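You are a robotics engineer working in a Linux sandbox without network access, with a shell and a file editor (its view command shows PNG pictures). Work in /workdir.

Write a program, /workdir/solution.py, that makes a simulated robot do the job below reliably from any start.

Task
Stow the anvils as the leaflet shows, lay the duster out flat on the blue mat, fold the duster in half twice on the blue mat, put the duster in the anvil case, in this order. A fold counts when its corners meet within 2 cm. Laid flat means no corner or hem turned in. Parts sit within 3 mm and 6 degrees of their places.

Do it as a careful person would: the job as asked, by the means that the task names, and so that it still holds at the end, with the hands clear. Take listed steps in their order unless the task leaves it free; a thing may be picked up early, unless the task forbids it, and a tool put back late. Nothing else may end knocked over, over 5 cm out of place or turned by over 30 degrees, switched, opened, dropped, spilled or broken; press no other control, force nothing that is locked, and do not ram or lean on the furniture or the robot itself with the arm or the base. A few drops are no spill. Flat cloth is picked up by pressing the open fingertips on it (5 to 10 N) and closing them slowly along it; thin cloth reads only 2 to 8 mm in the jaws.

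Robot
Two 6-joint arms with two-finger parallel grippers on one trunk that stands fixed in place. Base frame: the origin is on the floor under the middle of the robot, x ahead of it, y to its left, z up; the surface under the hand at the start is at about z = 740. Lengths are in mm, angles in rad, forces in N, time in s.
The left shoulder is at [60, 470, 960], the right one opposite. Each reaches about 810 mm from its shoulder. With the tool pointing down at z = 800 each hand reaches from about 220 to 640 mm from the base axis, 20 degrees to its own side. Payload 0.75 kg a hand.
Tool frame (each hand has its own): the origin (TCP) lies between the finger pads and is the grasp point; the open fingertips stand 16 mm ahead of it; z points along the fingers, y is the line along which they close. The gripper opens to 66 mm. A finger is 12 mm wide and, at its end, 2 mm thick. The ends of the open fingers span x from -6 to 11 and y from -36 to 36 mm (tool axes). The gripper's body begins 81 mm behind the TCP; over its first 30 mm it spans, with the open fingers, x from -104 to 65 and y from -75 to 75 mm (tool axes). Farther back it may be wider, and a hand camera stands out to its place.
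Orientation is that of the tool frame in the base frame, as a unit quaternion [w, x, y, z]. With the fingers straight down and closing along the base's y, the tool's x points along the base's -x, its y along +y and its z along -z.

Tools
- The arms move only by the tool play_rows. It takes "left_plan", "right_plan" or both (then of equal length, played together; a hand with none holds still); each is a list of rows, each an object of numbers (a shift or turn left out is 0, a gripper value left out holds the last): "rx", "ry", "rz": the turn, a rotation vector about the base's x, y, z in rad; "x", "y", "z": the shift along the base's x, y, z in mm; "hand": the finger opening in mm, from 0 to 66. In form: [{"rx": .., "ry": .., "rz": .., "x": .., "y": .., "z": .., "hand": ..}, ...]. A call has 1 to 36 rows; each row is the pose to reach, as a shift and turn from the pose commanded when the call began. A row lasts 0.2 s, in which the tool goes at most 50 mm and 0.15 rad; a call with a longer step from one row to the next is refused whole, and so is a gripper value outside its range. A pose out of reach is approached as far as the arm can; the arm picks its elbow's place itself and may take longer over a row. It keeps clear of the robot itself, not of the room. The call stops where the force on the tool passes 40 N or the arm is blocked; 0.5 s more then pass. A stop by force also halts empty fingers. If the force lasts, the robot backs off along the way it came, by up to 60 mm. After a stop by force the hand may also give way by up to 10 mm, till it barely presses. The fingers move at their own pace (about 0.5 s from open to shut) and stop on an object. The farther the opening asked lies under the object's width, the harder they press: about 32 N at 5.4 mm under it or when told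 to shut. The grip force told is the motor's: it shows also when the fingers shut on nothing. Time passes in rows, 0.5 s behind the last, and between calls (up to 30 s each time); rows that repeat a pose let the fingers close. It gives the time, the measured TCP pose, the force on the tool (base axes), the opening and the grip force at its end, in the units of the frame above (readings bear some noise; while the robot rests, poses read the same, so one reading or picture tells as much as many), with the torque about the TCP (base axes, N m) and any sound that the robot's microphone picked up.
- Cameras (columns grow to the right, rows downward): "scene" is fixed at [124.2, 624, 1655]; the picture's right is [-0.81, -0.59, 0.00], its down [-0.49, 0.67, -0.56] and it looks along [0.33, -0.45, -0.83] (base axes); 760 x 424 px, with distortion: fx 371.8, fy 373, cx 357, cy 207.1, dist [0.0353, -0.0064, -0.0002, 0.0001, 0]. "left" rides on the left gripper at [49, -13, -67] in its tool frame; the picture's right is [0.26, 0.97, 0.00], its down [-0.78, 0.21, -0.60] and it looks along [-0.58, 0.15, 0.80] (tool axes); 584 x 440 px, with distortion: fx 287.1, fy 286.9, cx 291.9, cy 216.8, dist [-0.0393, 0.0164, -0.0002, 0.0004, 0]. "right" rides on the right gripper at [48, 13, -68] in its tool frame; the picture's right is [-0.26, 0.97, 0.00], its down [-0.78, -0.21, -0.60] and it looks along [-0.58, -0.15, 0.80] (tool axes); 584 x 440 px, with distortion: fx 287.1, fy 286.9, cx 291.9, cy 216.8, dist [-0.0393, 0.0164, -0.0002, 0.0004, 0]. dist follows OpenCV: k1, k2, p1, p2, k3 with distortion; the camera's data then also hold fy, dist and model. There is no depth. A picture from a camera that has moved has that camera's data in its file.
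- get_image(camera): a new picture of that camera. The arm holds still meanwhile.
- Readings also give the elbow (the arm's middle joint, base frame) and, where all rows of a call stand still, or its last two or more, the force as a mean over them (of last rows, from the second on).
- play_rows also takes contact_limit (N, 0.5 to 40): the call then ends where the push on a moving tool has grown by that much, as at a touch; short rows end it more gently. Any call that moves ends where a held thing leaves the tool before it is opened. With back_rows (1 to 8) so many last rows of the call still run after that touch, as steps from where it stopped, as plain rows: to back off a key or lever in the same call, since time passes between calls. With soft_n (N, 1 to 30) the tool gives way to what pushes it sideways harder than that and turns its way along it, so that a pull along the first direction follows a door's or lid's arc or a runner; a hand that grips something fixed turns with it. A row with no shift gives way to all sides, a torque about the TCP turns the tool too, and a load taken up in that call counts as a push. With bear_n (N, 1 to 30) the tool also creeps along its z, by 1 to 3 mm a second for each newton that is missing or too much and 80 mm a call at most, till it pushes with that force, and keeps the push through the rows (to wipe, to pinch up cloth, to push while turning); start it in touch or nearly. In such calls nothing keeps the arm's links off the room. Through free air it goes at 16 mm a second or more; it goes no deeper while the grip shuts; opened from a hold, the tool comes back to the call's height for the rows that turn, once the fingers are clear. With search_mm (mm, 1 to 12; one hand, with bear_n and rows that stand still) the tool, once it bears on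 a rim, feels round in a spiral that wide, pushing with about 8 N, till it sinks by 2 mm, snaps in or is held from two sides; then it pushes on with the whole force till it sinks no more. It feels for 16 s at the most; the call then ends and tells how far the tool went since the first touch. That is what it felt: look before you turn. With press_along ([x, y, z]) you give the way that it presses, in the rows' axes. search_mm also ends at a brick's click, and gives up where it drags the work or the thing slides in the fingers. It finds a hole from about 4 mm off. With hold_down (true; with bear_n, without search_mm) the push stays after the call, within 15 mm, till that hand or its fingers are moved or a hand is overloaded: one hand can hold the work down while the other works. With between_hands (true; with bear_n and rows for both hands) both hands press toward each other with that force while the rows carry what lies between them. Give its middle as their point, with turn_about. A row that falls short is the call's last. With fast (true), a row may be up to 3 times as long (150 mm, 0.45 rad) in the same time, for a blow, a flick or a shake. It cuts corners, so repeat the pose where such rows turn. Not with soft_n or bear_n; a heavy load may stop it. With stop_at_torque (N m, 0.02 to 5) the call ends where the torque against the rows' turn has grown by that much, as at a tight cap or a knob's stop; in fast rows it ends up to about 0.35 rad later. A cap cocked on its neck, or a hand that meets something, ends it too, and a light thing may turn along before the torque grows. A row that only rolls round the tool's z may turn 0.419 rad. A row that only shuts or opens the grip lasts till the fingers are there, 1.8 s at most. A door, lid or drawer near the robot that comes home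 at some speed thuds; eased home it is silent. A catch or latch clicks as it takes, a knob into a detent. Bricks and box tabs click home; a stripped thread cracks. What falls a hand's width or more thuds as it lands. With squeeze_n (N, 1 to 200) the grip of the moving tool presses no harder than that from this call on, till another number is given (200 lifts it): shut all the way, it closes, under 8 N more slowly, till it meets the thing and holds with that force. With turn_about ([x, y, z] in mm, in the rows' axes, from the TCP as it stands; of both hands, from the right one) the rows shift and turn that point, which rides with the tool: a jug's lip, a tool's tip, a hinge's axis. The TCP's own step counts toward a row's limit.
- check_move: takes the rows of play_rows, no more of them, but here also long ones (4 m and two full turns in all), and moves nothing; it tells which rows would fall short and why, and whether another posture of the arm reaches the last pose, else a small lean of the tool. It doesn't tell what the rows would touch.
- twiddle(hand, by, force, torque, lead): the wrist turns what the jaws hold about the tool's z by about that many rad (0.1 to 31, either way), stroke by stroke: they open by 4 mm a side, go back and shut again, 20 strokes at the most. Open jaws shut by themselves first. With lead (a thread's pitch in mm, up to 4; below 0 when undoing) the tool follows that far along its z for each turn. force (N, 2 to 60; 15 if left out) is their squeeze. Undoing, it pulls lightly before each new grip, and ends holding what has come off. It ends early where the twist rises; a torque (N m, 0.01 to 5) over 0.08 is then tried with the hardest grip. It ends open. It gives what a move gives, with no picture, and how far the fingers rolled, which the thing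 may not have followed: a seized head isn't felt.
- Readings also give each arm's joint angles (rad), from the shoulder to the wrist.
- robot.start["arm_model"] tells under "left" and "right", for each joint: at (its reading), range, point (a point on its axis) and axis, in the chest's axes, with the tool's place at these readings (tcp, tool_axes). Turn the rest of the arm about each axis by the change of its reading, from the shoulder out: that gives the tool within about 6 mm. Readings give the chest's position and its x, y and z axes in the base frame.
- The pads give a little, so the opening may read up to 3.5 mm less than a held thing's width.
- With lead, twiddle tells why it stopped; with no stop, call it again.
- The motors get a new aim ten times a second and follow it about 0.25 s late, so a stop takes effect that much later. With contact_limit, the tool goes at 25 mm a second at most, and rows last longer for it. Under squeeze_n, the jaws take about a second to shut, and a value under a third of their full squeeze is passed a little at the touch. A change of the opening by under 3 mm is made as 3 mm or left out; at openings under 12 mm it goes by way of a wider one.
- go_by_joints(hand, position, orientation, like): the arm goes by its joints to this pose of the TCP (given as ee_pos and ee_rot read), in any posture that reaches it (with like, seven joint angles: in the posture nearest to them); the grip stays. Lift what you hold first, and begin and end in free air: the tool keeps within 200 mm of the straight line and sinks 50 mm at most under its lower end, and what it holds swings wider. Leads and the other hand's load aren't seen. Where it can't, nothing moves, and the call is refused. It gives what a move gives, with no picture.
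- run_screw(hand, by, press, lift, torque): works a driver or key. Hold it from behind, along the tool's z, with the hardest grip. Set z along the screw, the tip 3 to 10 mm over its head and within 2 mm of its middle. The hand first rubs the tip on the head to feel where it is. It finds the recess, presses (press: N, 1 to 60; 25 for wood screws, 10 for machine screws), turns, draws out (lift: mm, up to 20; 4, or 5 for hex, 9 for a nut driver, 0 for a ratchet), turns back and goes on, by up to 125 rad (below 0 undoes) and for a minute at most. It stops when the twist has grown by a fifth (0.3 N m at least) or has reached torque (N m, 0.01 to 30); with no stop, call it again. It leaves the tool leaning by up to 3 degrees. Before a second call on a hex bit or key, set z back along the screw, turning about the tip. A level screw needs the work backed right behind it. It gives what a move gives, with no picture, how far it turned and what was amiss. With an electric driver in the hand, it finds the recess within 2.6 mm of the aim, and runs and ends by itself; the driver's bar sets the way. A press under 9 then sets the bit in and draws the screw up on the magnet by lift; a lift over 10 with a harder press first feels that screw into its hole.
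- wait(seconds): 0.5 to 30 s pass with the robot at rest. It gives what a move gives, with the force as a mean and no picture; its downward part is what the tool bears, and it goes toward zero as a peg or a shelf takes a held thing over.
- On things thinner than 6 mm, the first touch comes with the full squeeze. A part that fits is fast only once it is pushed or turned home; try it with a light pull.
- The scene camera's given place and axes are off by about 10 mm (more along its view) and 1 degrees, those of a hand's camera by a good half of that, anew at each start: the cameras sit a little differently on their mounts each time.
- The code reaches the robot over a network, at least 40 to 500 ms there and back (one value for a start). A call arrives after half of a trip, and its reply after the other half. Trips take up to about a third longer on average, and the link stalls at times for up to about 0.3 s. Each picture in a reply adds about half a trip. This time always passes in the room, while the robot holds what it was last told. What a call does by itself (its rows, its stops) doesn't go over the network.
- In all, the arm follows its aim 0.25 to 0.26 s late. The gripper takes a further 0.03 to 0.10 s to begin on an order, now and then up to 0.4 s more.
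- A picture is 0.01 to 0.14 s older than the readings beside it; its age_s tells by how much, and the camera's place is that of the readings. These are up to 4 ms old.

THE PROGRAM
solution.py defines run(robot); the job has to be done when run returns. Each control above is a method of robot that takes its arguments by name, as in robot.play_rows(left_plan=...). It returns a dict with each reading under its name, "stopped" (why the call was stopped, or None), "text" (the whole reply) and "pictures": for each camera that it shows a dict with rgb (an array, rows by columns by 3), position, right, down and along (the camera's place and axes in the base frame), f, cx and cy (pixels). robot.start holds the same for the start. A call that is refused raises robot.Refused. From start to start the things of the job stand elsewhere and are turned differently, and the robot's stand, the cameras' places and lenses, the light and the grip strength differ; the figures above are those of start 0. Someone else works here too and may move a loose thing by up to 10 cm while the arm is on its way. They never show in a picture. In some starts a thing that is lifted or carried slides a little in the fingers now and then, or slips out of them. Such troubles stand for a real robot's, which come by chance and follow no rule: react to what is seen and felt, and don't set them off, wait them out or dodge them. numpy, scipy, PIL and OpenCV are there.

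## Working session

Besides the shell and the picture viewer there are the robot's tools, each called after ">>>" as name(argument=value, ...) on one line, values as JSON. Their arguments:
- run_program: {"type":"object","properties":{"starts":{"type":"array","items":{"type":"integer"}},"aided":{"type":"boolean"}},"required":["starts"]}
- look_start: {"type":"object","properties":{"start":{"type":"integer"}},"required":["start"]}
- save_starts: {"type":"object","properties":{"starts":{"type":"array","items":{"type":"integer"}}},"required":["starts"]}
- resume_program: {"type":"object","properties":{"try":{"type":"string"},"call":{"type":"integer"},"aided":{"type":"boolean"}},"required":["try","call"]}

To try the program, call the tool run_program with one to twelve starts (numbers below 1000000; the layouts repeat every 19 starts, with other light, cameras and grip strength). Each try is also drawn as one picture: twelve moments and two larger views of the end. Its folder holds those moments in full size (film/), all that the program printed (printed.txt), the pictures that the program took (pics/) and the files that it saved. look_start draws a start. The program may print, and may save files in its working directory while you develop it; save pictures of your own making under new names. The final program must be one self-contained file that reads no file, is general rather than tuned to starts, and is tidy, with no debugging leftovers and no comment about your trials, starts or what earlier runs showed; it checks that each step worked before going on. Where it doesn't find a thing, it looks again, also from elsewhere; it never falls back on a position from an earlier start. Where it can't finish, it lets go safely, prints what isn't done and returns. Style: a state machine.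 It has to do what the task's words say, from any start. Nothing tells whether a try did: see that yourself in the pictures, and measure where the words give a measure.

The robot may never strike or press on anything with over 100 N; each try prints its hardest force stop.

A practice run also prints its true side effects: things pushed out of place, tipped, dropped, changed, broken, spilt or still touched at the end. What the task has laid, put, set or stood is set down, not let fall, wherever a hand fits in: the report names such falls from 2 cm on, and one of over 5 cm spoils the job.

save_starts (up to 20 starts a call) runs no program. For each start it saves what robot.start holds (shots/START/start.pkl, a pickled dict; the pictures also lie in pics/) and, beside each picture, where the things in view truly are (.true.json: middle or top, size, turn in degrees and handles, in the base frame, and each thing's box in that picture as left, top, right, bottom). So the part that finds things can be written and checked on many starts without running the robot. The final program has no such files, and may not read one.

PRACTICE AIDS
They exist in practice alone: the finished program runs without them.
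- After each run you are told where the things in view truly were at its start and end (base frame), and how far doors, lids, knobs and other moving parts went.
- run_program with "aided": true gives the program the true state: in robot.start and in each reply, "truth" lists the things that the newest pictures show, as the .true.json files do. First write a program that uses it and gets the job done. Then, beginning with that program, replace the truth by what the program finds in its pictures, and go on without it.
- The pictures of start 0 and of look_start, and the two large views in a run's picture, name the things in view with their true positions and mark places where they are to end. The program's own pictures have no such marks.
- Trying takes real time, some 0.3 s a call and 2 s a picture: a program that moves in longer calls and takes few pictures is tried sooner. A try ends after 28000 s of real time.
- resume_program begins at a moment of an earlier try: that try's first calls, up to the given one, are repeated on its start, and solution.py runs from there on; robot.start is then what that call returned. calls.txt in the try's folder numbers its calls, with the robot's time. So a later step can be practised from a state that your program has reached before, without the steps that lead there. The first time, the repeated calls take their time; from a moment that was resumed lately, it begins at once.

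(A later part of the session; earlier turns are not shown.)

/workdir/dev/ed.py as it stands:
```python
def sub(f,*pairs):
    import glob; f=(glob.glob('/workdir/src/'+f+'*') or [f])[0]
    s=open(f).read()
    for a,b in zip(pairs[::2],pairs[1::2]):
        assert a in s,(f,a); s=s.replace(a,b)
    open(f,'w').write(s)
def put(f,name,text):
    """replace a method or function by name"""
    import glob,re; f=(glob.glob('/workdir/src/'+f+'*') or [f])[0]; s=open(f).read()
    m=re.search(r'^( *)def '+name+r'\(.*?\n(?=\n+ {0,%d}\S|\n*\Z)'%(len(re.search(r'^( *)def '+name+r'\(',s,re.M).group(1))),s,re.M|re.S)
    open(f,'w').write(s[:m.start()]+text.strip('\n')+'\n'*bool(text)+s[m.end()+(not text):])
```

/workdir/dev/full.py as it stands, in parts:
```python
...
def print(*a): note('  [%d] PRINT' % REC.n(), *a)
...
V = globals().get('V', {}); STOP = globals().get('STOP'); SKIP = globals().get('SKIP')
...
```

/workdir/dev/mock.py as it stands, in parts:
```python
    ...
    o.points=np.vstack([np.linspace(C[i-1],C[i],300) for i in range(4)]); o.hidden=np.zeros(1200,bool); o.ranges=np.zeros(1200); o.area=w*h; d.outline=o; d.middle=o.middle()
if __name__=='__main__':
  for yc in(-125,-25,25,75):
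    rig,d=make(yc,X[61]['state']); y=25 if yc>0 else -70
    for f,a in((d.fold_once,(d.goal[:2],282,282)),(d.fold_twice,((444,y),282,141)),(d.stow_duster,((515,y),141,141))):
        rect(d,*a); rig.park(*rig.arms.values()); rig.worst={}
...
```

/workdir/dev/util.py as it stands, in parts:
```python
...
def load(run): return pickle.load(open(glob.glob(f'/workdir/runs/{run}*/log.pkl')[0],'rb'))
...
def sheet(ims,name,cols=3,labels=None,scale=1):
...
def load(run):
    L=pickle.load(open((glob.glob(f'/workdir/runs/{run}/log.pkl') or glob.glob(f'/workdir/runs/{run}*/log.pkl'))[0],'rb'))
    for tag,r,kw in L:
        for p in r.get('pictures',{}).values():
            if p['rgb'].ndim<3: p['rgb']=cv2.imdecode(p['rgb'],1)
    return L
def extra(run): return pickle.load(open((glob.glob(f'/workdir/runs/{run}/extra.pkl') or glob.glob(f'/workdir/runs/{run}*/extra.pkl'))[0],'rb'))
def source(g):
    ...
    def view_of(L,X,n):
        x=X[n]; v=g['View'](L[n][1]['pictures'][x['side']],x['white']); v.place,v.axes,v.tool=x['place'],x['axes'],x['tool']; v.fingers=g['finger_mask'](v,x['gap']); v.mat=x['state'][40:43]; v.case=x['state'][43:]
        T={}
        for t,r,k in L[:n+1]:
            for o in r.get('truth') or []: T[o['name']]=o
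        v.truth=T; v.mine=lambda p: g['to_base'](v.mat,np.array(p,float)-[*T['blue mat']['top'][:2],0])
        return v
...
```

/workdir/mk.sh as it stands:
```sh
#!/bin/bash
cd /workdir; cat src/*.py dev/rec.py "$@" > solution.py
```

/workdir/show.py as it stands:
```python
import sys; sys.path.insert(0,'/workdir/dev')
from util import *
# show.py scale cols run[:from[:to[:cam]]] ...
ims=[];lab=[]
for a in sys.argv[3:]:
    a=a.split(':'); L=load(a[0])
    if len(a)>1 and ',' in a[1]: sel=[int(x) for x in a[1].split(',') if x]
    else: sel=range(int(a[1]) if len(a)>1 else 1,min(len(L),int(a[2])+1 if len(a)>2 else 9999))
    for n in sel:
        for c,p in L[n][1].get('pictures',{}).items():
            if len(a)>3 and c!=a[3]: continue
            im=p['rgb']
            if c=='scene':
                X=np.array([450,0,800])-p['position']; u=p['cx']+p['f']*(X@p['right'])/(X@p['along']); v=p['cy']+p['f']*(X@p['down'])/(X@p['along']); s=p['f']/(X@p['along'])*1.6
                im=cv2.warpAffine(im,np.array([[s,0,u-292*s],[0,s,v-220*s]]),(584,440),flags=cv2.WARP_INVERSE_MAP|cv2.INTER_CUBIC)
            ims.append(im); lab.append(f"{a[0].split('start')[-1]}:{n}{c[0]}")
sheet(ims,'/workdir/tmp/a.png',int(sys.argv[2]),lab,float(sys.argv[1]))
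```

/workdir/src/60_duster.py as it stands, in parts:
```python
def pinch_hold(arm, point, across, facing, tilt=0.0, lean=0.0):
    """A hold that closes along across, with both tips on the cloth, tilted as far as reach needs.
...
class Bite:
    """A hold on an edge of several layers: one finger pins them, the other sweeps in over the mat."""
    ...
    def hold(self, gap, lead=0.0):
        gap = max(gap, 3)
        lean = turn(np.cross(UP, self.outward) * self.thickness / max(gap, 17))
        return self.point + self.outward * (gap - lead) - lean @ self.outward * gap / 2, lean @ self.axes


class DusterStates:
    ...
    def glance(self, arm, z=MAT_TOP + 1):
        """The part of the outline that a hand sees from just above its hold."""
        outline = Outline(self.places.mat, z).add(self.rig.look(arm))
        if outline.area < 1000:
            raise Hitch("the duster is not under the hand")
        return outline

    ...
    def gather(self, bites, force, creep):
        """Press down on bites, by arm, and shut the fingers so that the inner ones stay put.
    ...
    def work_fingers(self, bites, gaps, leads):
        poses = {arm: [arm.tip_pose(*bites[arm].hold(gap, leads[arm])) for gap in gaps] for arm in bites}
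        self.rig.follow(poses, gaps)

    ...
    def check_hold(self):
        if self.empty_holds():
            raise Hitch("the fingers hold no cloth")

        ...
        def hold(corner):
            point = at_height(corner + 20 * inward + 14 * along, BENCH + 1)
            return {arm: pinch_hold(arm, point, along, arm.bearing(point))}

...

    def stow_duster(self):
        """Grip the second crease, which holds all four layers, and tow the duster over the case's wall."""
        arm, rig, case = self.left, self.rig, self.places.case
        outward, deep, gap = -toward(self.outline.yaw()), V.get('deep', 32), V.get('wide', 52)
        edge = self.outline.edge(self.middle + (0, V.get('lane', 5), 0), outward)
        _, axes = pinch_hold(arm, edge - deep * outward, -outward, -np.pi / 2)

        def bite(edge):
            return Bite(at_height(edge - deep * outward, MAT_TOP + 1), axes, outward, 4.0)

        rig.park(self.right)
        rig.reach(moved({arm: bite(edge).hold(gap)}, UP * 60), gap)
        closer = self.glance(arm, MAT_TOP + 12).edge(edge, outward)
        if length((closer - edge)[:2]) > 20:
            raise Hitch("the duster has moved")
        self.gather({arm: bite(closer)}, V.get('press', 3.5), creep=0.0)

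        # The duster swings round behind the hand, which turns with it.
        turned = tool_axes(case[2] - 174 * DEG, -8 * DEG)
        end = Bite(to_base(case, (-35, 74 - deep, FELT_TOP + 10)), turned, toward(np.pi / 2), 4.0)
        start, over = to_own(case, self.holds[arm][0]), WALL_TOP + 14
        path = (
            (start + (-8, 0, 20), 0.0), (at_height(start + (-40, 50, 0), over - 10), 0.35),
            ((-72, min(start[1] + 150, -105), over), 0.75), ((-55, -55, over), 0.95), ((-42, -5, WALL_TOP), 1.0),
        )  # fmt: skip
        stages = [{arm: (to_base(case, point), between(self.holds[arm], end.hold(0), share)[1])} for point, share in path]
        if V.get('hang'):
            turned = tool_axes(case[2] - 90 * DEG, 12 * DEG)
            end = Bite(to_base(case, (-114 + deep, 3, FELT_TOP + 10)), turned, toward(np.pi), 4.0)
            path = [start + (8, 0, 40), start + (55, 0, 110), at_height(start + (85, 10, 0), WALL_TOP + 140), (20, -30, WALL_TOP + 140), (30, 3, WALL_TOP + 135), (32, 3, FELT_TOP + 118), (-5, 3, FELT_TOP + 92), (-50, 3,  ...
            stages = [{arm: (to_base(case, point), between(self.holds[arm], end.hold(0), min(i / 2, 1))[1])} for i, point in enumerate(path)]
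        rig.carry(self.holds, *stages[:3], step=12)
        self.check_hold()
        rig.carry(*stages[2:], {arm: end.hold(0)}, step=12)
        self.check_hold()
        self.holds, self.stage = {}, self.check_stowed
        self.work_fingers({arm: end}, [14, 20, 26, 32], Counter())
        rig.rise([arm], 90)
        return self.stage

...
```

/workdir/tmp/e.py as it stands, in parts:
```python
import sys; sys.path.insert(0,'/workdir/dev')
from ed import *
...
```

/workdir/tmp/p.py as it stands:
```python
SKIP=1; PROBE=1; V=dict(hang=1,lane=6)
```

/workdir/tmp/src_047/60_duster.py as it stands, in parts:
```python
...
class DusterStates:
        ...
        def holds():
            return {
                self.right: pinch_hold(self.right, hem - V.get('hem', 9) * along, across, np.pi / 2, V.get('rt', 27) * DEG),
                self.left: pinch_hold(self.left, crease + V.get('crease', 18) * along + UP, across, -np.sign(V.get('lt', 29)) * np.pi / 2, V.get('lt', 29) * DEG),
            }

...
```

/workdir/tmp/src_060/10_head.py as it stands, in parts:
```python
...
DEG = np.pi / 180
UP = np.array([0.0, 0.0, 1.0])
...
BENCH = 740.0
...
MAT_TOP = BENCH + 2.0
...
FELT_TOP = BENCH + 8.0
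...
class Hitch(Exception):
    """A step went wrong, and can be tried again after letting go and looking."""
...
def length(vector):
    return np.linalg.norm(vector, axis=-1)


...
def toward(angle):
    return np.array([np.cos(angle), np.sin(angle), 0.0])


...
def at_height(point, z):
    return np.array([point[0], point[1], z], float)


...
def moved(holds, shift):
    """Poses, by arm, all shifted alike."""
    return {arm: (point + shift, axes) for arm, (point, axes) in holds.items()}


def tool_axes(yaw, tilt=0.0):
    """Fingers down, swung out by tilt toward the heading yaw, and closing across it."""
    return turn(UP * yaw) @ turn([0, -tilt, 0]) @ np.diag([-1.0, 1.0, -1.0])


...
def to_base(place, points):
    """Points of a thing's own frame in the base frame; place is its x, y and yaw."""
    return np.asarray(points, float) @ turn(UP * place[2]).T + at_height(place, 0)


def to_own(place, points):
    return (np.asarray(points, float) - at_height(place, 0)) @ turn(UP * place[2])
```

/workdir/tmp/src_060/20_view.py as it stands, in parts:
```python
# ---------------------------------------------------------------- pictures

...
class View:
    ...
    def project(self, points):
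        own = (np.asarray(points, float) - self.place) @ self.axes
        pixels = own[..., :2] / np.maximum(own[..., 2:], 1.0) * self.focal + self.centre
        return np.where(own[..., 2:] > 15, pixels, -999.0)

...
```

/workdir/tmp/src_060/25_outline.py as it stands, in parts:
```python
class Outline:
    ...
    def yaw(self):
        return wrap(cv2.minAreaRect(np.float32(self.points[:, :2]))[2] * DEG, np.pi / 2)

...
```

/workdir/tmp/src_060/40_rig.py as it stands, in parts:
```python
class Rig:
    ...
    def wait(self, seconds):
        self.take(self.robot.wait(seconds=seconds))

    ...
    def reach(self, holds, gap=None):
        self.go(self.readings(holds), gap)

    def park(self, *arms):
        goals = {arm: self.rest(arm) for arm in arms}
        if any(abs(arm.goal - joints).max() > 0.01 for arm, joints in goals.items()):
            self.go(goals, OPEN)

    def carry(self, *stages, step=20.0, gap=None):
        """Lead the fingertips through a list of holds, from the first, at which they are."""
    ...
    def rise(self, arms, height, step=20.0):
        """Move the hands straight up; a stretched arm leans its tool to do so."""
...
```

>>> resume_program(try="057_start2", call=132, aided=true)

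```text
start 2: the program ran to its end; ended at 367 s after 31 calls; force stops 0; side effects: none; picture: runs/062_start2/film.png
truly, at the start (base frame, mm): flat anvil middle [375.0, 476.0, 760.0], turned 47.0 degrees; vee anvil middle [310.0, 388.0, 763.0], turned 111.0 degrees; ball anvil middle [336.0, 327.0, 765.0], turned -102.0 degrees; spot anvil middle [309.0, 252.0, 767.0], turned 49.0 degrees; duster middle [557.0, -354.0, 739.0], its own corners [[395.0, -478.0, 727.0], [673.0, -474.0, 687.0], [713.0, -237.0, 741.0], [434.0, -202.0, 743.0]], 98% lying open; blue mat top [485.0, -25.0, 742.0], turned -90.0 degrees; anvil case top [488.0, 295.0, 748.0], turned -90.0 degrees; anvil case middle [525.0, 295.0, 760.0], turned -90.0 degrees
truly, at the end (base frame, mm): flat anvil middle [375.0, 476.0, 760.0], turned 47.0 degrees; vee anvil middle [310.0, 388.0, 763.0], turned 111.0 degrees; ball anvil middle [336.0, 327.0, 765.0], turned -102.0 degrees; spot anvil middle [309.0, 252.0, 767.0], turned 49.0 degrees; duster middle [483.0, 309.0, 755.0], its own corners [[568.0, 257.0, 759.0], [564.0, 264.0, 753.0], [564.0, 263.0, 750.0], [547.0, 252.0, 767.0]], 26% lying open; blue mat top [485.0, -25.0, 742.0], turned -90.0 degrees; anvil case top [488.0, 295.0, 748.0], turned -90.0 degrees; anvil case middle [525.0, 295.0, 760.0], turned -90.0 degrees
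```

```bash
cd /workdir; cat runs/062*/trace.txt; python show.py 0.75 4 062_start2:1:60
```

```text
('057_start2', 132) {'hang': 1, 'lane': 6}
1 second_fold 18.6 [519. -54.] 5 [-2. -0.  2.] [ 6. -5.  8.] [-6.  3. 12.] t28 MAX 15 
  pinched 3.8 [1. 1.] [10. -3.] [-2.  3.]
  hangs 3.5 [3. 6.] [5. 3.] [21.  2.]
  pinched 3.5 [-0.  1.] [ 4. -6.] [-15. -11.]
  [25] CLOSE {'left case': 7}
26 stowed 20.3 [484. 306.] 9 [-0.  1.  3.] [ 4. -6.  9.] [-17. -11.  17.] t40 MAX 26 
```

View /workdir/tmp/a.png

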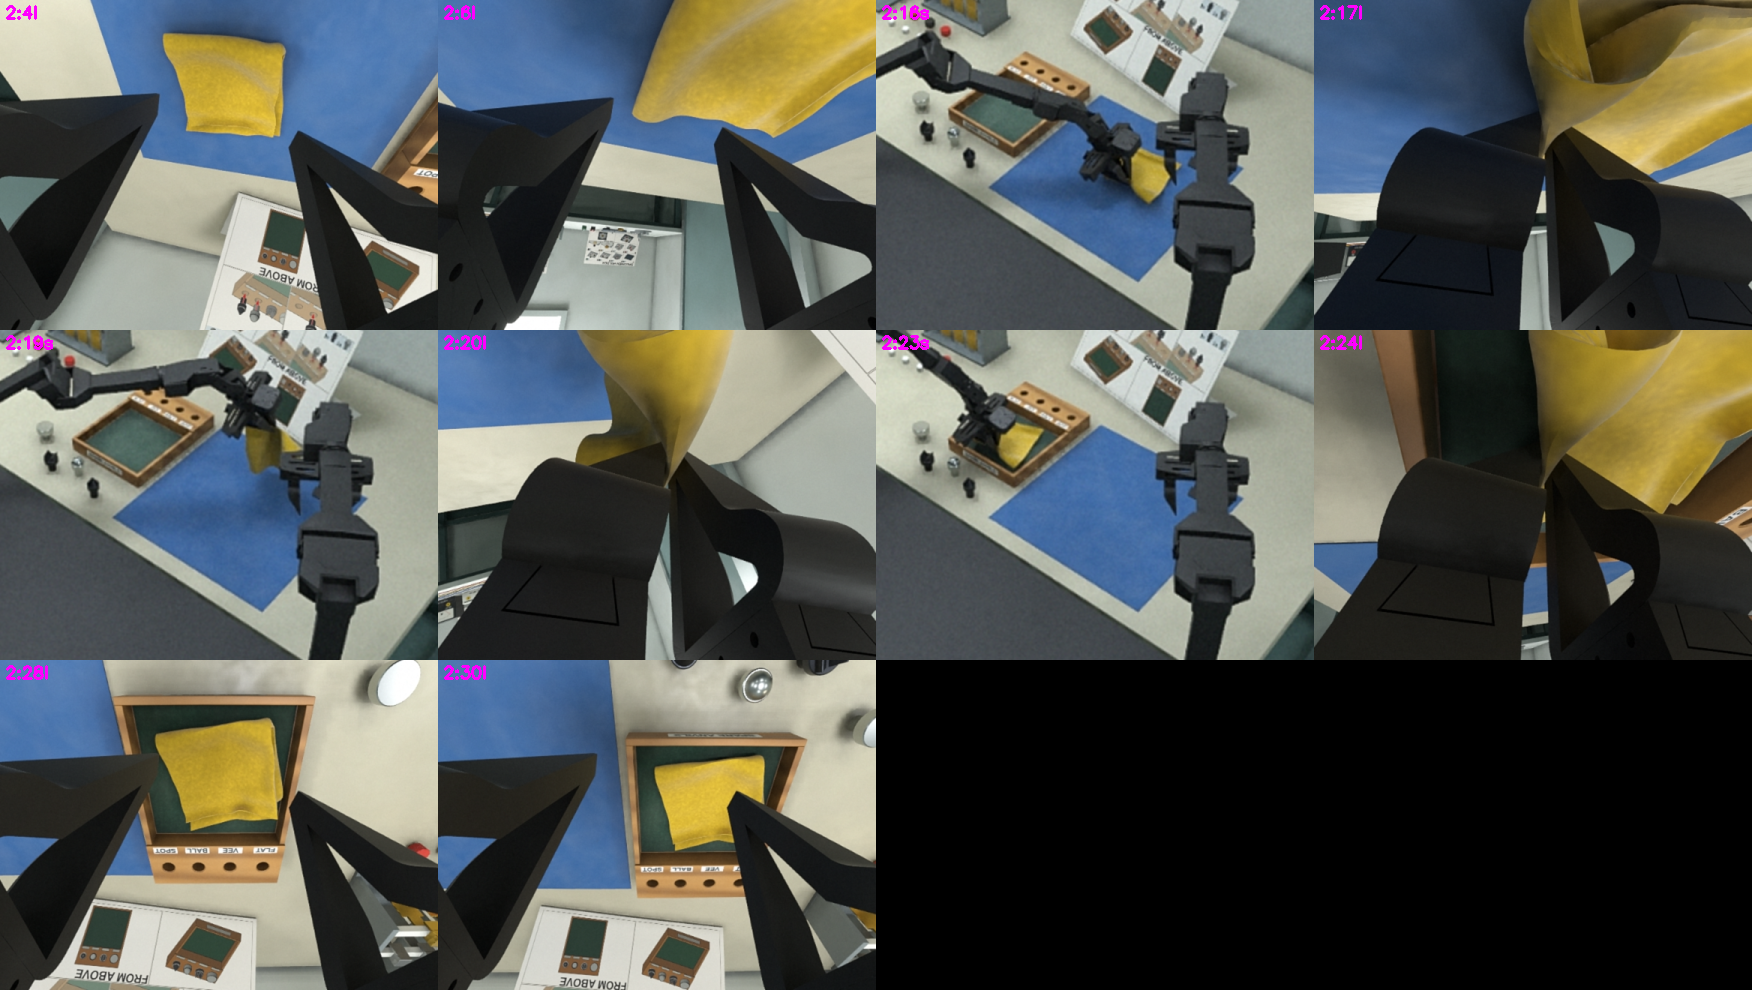

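```bash
cd /workdir; cat dev/util.py | head -60; sed -n 1,110p src/20_view.py; cat > dev/k1.py <<'EOF'
import sys; sys.path.insert(0,'/workdir/dev')
from util import *
source(globals())
def samples(runs,keys=('close1',)):
    for d in sorted(sum([glob.glob(f'/workdir/runs/{a}*') for a in runs],[])):
        r=d.split('/')[-1]; X=extra(r); ks=[k for k in X if str(k).startswith(keys)]
        if not ks: continue
        L=load(r)
        for k in ks: n,T=X[k][:2]; yield r[9:]+':%d'%n,view_of(L,X,n),L[n][1]['pictures'][X[n]['side']]['rgb'],T
if __name__=='__main__':
    ims=[];lab=[]
    for name,v,im,T in samples(sys.argv[2:],(sys.argv[1],)):
        g=np.dstack(np.meshgrid(T[2,0]+np.arange(-70,45,0.28),T[2,1]+np.arange(75,-30,-0.28),[T[2,2]+9]))
        p=v.project(g).astype(np.float32); o=cv2.remap(im,p[...,0],p[...,1],cv2.INTER_CUBIC)[...,0].astype(float); m=np.median(o[60:160,60:160]); o=np.clip((o/m-0.5)*380,0,255).astype(np.uint8); o=cv2.cvtColor(o,cv2.COLOR_GRAY2RGB)
        for n,q in zip('DCBA',v.project(T)):
            i=np.unravel_index(length(p-q).argmin(),p.shape[:2]); cv2.circle(o,(int(i[1]),int(i[0])),2,(255,0,0),-1); cv2.putText(o,n,(int(i[1])+5,int(i[0])+10),0,0.4,(0,255,0))
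        ims.append(o); lab.append(name); print(name,I(v.place-T[3]))
    sheet(ims,'tmp/a.png',4,lab,1)
EOF
python dev/k1.py close1 060
```

```text
import pickle,cv2,numpy as np,glob,json,sys
def load(run): return pickle.load(open(glob.glob(f'/workdir/runs/{run}*/log.pkl')[0],'rb'))
def pics(log,cam=None):
    out=[]
    for tag,r,cmd in log:
        for c,p in r.get('pictures',{}).items():
            if cam in(None,c): out.append((tag,c,p,r))
    return out
def sheet(ims,name,cols=3,labels=None,scale=1):
    ims=[cv2.resize(np.ascontiguousarray(i),None,fx=scale,fy=scale,interpolation=cv2.INTER_CUBIC if scale>1 else cv2.INTER_AREA) for i in ims]
    h=max(i.shape[0] for i in ims); w=max(i.shape[1] for i in ims)
    rows=(len(ims)+cols-1)//cols
    S=np.zeros((rows*h,cols*w,3),np.uint8)
    for k,i in enumerate(ims):
        if i.ndim==2: i=np.dstack([i]*3)
        y,x=k//cols*h,k%cols*w
        S[y:y+i.shape[0],x:x+i.shape[1]]=i[:,:,::-1]
        cv2.putText(S,str(labels[k] if labels else k),(x+5,y+18),0,0.55,(255,0,255),2)
    cv2.imwrite(name,S)
def load(run):
    L=pickle.load(open((glob.glob(f'/workdir/runs/{run}/log.pkl') or glob.glob(f'/workdir/runs/{run}*/log.pkl'))[0],'rb'))
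    for tag,r,kw in L:
        for p in r.get('pictures',{}).values():
            if p['rgb'].ndim<3: p['rgb']=cv2.imdecode(p['rgb'],1)
    return L
def extra(run): return pickle.load(open((glob.glob(f'/workdir/runs/{run}/extra.pkl') or glob.glob(f'/workdir/runs/{run}*/extra.pkl'))[0],'rb'))
def source(g):
    exec(''.join(open(f).read() for f in sorted(glob.glob('/workdir/src/*.py'))),g)
    np.set_printoptions(precision=1,suppress=True,linewidth=200)
    def view_of(L,X,n):
        x=X[n]; v=g['View'](L[n][1]['pictures'][x['side']],x['white']); v.place,v.axes,v.tool=x['place'],x['axes'],x['tool']; v.fingers=g['finger_mask'](v,x['gap']); v.mat=x['state'][40:43]; v.case=x['state'][43:]
        T={}
        for t,r,k in L[:n+1]:
            for o in r.get('truth') or []: T[o['name']]=o
        v.truth=T; v.mine=lambda p: g['to_base'](v.mat,np.array(p,float)-[*T['blue mat']['top'][:2],0])
        return v
    g['view_of']=view_of

import os
if os.path.exists('/workdir/tmp/a.png'): os.remove('/workdir/tmp/a.png')
# ---------------------------------------------------------------- pictures


def sample(image, pixels, mode=cv2.INTER_LINEAR):
    """An image's values at a two-dimensional array of pixels."""
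    pixels = np.clip(pixels, -999, 2999).astype(np.float32)
    return cv2.remap(image, pixels[..., 0], pixels[..., 1], mode)


def weights(misses, spread):
    """Least-squares weights that fade for outliers and allow for neighbours that err alike."""
    return 0.25 / spread**2 / (1 + (misses / (1.8 * spread)) ** 2) ** 2


class Edges:
    """Points on a model's edges, with the colour classes on their left and right."""

    def __init__(self):
        self.points = np.zeros((0, 3))
        self.ways = np.zeros((0, 3))
        self.inner = np.zeros(0, np.uint8)
        self.outer = np.zeros(0, np.uint8)

    def add(self, points, ways, inner, outer):
        self.points = np.vstack([self.points, points])
        self.ways = np.vstack([self.ways, np.broadcast_to(ways, points.shape)])
        self.inner = np.r_[self.inner, np.full(len(points), inner, np.uint8)]
        self.outer = np.r_[self.outer, np.full(len(points), outer, np.uint8)]

    def add_line(self, start, end, inner, outer, step=8.0, margin=4.0):
        start, end = np.asarray(start, float), np.asarray(end, float)
        way = unit(end - start)
        count = int(length(end - start) / step)
        self.add(np.linspace(start + way * margin, end - way * margin, count), way, inner, outer)


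class View:
    """An undistorted picture, its colours taken relative to the bench top's, and its camera."""

    def __init__(self, picture, white=None):
        self.focal = np.array([picture["f"], picture.get("fy", picture["f"])])
        self.centre = np.array([picture["cx"], picture["cy"]])
        self.size = np.array(picture["rgb"].shape[1::-1])
        lens = np.vstack([np.c_[np.diag(self.focal), self.centre], [0, 0, 1]])
        maps = cv2.initUndistortRectifyMap(
            lens, np.array(picture.get("dist", np.zeros(5))), None, lens, self.size, cv2.CV_32FC1
        )
        rgb = cv2.remap(picture["rgb"], *maps, cv2.INTER_LINEAR, borderMode=cv2.BORDER_REPLICATE)
        self.place = np.array(picture["position"], float)
        self.axes = turn(turn_of(np.c_[picture["right"], picture["down"], picture["along"]]))
        self.pixels = np.dstack(np.meshgrid(*map(np.arange, self.size))).astype(float)
        self.fingers = np.zeros(rgb.shape[:2], bool)
        self.tool = None
        self.grains = {}

        sharp = rgb.astype(np.float32) + 4
        soft = cv2.GaussianBlur(sharp, (0, 0), 1.0)
        self.white = self.bench_colour(soft) if white is None else white
        self.colour = sharp / self.white
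        soft /= self.white
        red = np.log(soft[..., 0] / soft[..., 1])
        blue = np.log(soft[..., 2] / soft[..., 1])
        self.light = light = soft.max(axis=2)
        self.classes = np.zeros(light.shape, np.uint8)
        for bit, mask in (
            (PALE, (abs(red) < 0.1) & (abs(blue) < 0.16) & (light > 0.45)),
            (BLUE, (red < -0.2) & (blue > 0.26) & (light > 0.35)),
            (WOOD, (red > 0.14) & (blue < -0.12) & (blue > -2.2 * red) & (light > 0.15)),
            (FELT, (red < -0.11) & (blue < 0.15) & (blue > -0.25) & (light > 0.15) & (light < 0.8)),
            (YELLOW, (blue < -0.3) & (blue < -2.4 * red) & (red > -0.1) & (light > 0.35)),
            (DARK, light < 0.36),
            (LIT, light >= 0.36),
        ):
            self.classes[mask] |= bit

    def bench_colour(self, rgb):
        """The colour of the palest large surface where the bench is."""
        ground = self.ground(self.pixels, BENCH)
        near = (length(ground - at_height(self.place, BENCH)) < 450) & (ground[..., 0] < 700)
        colours = rgb[near] if near.sum() > 5000 else rgb.reshape(-1, 3)
        paleness = colours.min(axis=1)
        return np.median(colours[paleness > 0.8 * np.percentile(paleness, 97)], axis=0)

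    def has(self, bits):
        return (self.classes & bits) > 0

    @cached_property
    def scenery(self):
        """The pixels of the fingers and of straight edges too long to be an anvil's."""
        mask = self.fingers.astype(np.uint8)
        for channel in (0, 2):
            grey = np.uint8(np.clip(200 * np.sqrt(self.colour[..., channel]), 0, 255))
            lines = cv2.createLineSegmentDetector().detect(grey)[0]
            for ends in np.reshape([] if lines is None else lines, (-1, 2, 2)):
                if length(np.subtract(*self.ground(ends, WALL_TOP))) > 36:
                    cv2.line(mask, *ends.round().astype(int).tolist(), 1, 5)
        return mask > 0

    def grain(self, step):
        """Each pixel's edge strength (0 to 1) at its doubled heading, for a search in such steps."""
        blur = 0.75 * 2 ** (min(max(round(2 * np.log2(step)), 0), 5) / 2.5)
        if blur not in self.grains:
            image = cv2.GaussianBlur(np.sqrt(self.colour), (0, 0), blur)
            down, across = np.gradient(image * np.float32(blur), axis=(0, 1))
            power = (down**2 + across**2).sum(axis=2)
            peak = ndimage.maximum_filter(power, 1 + 2 * round(2 * blur))
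            grain = np.dstack([(down**2 - across**2).sum(axis=2), -2 * (down * across).sum(axis=2)])
            shading = ndimage.grey_opening(power, 3 + 2 * round(2 * blur))
            floor = 0.008**2 + 3 * np.median(power) + 6 * shading
            grain *= (~self.scenery / np.sqrt((power + floor) * (peak + floor)))[..., None]Traceback (most recent call last):
  File "/workdir/dev/k1.py", line 17, in <module>
    ims.append(o); lab.append(name); print(name,I(v.place-T[3]))
                                                ^
NameError: name 'I' is not defined. Did you mean: 'i'?
```

View /workdir/tmp/a.png

```text
The path /workdir/tmp/a.png does not exist. Please provide a valid path.
```

```bash
cd /workdir; sed -i 's/I(v.place-T\[3\])/(v.place-T[3]).round(),end="; "/' dev/k1.py; python dev/k1.py close1 060
```

```text
22:125 [-107.  -40.   93.]; 25:151 [-70.  -5. 101.]; 26:125 [-72.   0.  89.]; 29:123 [-84. -16. 117.]; 31:125 [-80. -11. 106.]; 32:158 [-79.  -7. 112.]; 33:129 [-72.   3. 106.]; 34:161 [-91. -23. 104.]; 35:136 [-105.  -22.  110.]; 36:168 [-85. -19. 102.]; 
```

View /workdir/tmp/a.png

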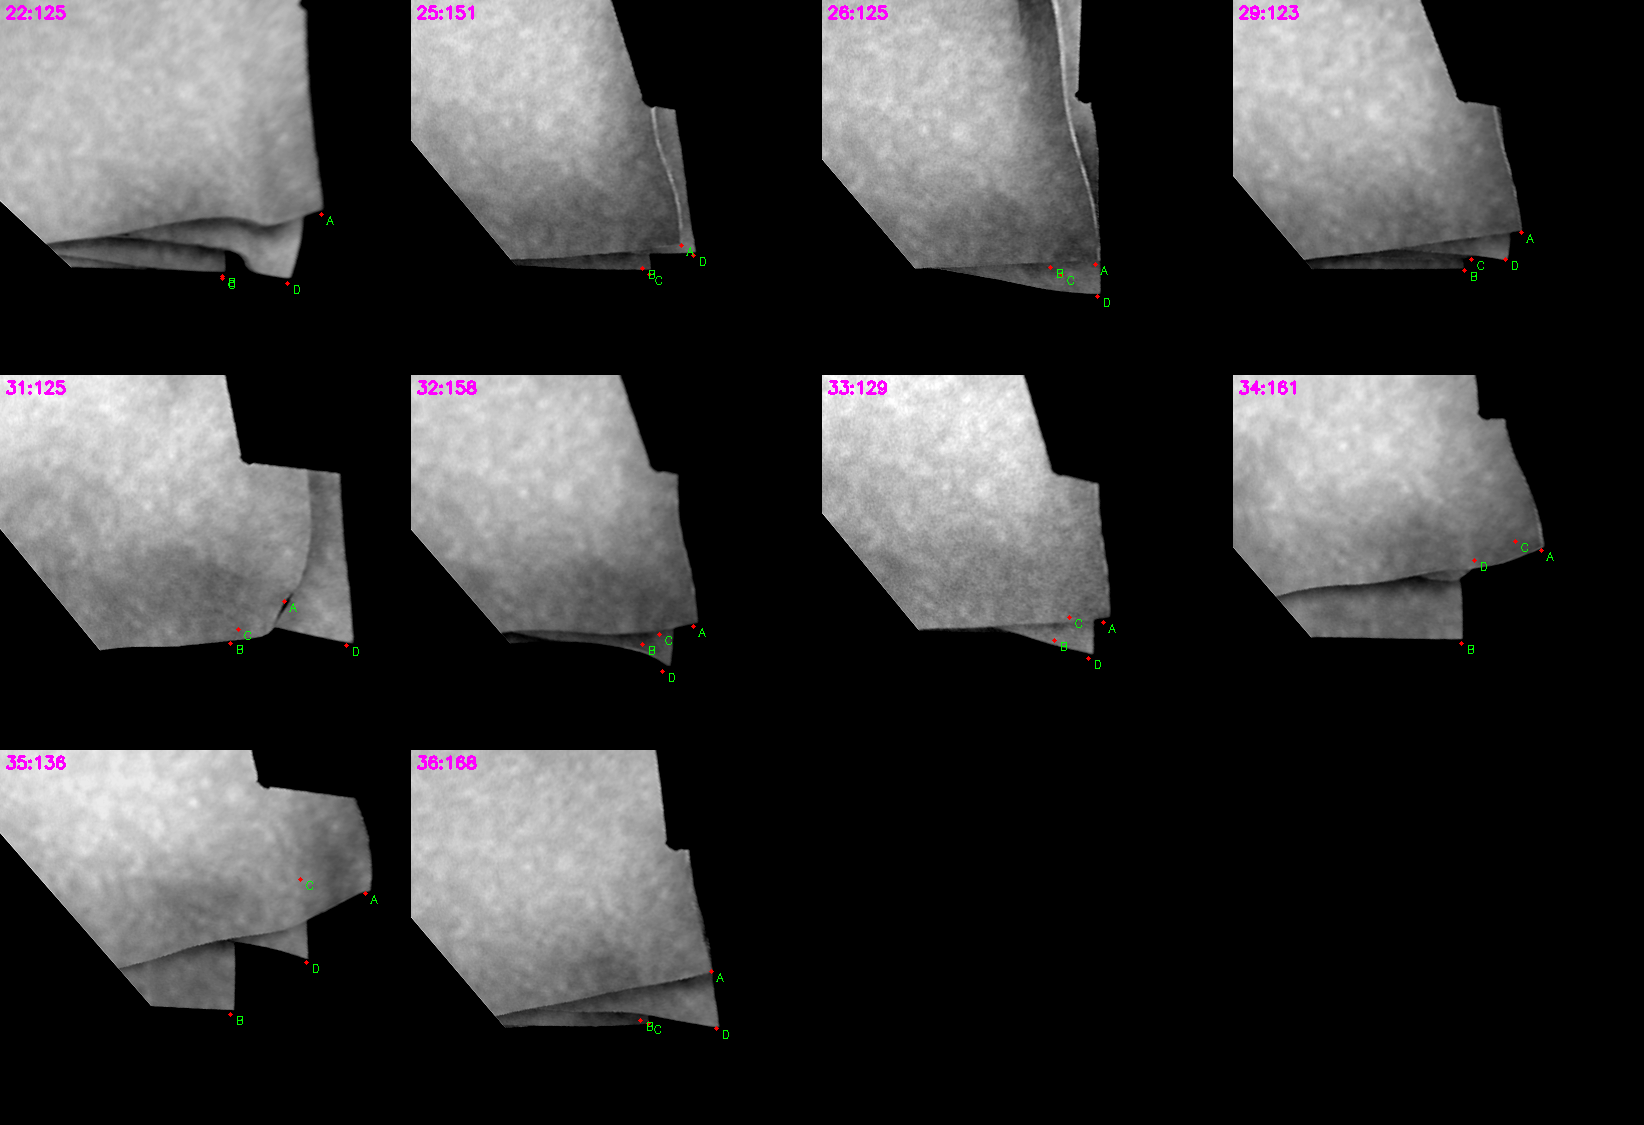

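```bash
cd /workdir; cp -r src tmp/src_062; cat > tmp/e.py <<'EOF'
import sys; sys.path.insert(0,'/workdir/dev')
from ed import *
put('60','stow_duster','''
    def stow_duster(self):
        """Lift the duster by its second crease, and draw it into the case over the front wall."""
        arm, rig, case = self.left, self.rig, self.places.case
        outward, deep, gap = -toward(self.outline.yaw()), V.get('deep', 36), V.get('wide', 56)
        edge = self.outline.edge(self.middle + (0, V.get('lane', 8), 0), outward)
        _, axes = pinch_hold(arm, edge - deep * outward, -outward, -np.pi / 2)

        def bite(edge):
            return Bite(at_height(edge - deep * outward, MAT_TOP + 1), axes, outward, 4.0)

        rig.park(self.right)
        rig.reach(moved({arm: bite(edge).hold(gap)}, UP * 60), gap)
        closer = self.glance(arm, MAT_TOP + 12).edge(edge, outward)
        if length((closer - edge)[:2]) > 20:
            raise Hitch("the duster has moved")
        self.gather({arm: bite(closer)}, V.get('press', 3.5), creep=0.0)

        axes = tool_axes(case[2] - np.pi / 2, 8 * DEG)
        end = Bite(to_base(case, (46 - deep, 0, FELT_TOP + 10)), axes, toward(case[2]), 4.0)
        start = to_own(case, self.holds[arm][0])
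        up = start + (6, 0, 40), start + (45, 0, 105), start + (60, 15, 165)
        over = (-170, -30, 168), (-180, 0, 124), (-130, 0, 113), (-78, 0, 88), (-28, 0, 52)
        stages = [{arm: (to_base(case, point), self.holds[arm][1])} for point in up]
        stages += [{arm: (to_base(case, point) + UP * BENCH, axes)} for point in over]
        rig.carry(self.holds, *stages[:3], step=12)
        self.check_hold()
        rig.carry(*stages[2:5], step=16)
        rig.wait(1.0)
        self.check_hold()
        rig.carry(*stages[4:], {arm: end.hold(0)}, step=10)
        self.check_hold()
        self.holds, self.stage = {}, self.check_stowed
        self.work_fingers({arm: end}, [14, 20, 26], Counter())
        rig.rise([arm], 90)
        return self.stage
''')
EOF
python tmp/e.py; python dev/mock.py 2>&1 | cut -c1-150 | grep stow; echo "SKIP=1; PROBE=1; V=dict()" > tmp/p.py; ./mk.sh tmp/p.py tmp/resume.py dev/full.py
```

```text
-125 stow_duster {'jump': -7, 'plat': 115, 'case': 7, 'elbow': 37, 'wrist': 25, 'leaf': 118, 'room': 177}
-25 stow_duster {'jump': -7, 'plat': 121, 'case': 7, 'elbow': 37, 'wrist': 25, 'leaf': 118, 'room': 177}
25 stow_duster {'jump': -8, 'plat': 124, 'case': 7, 'elbow': 37, 'wrist': 47, 'leaf': 118, 'room': 210}
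75 stow_duster {'jump': -8, 'plat': 124, 'case': 7, 'elbow': 37, 'wrist': 47, 'leaf': 118, 'room': 210}
```

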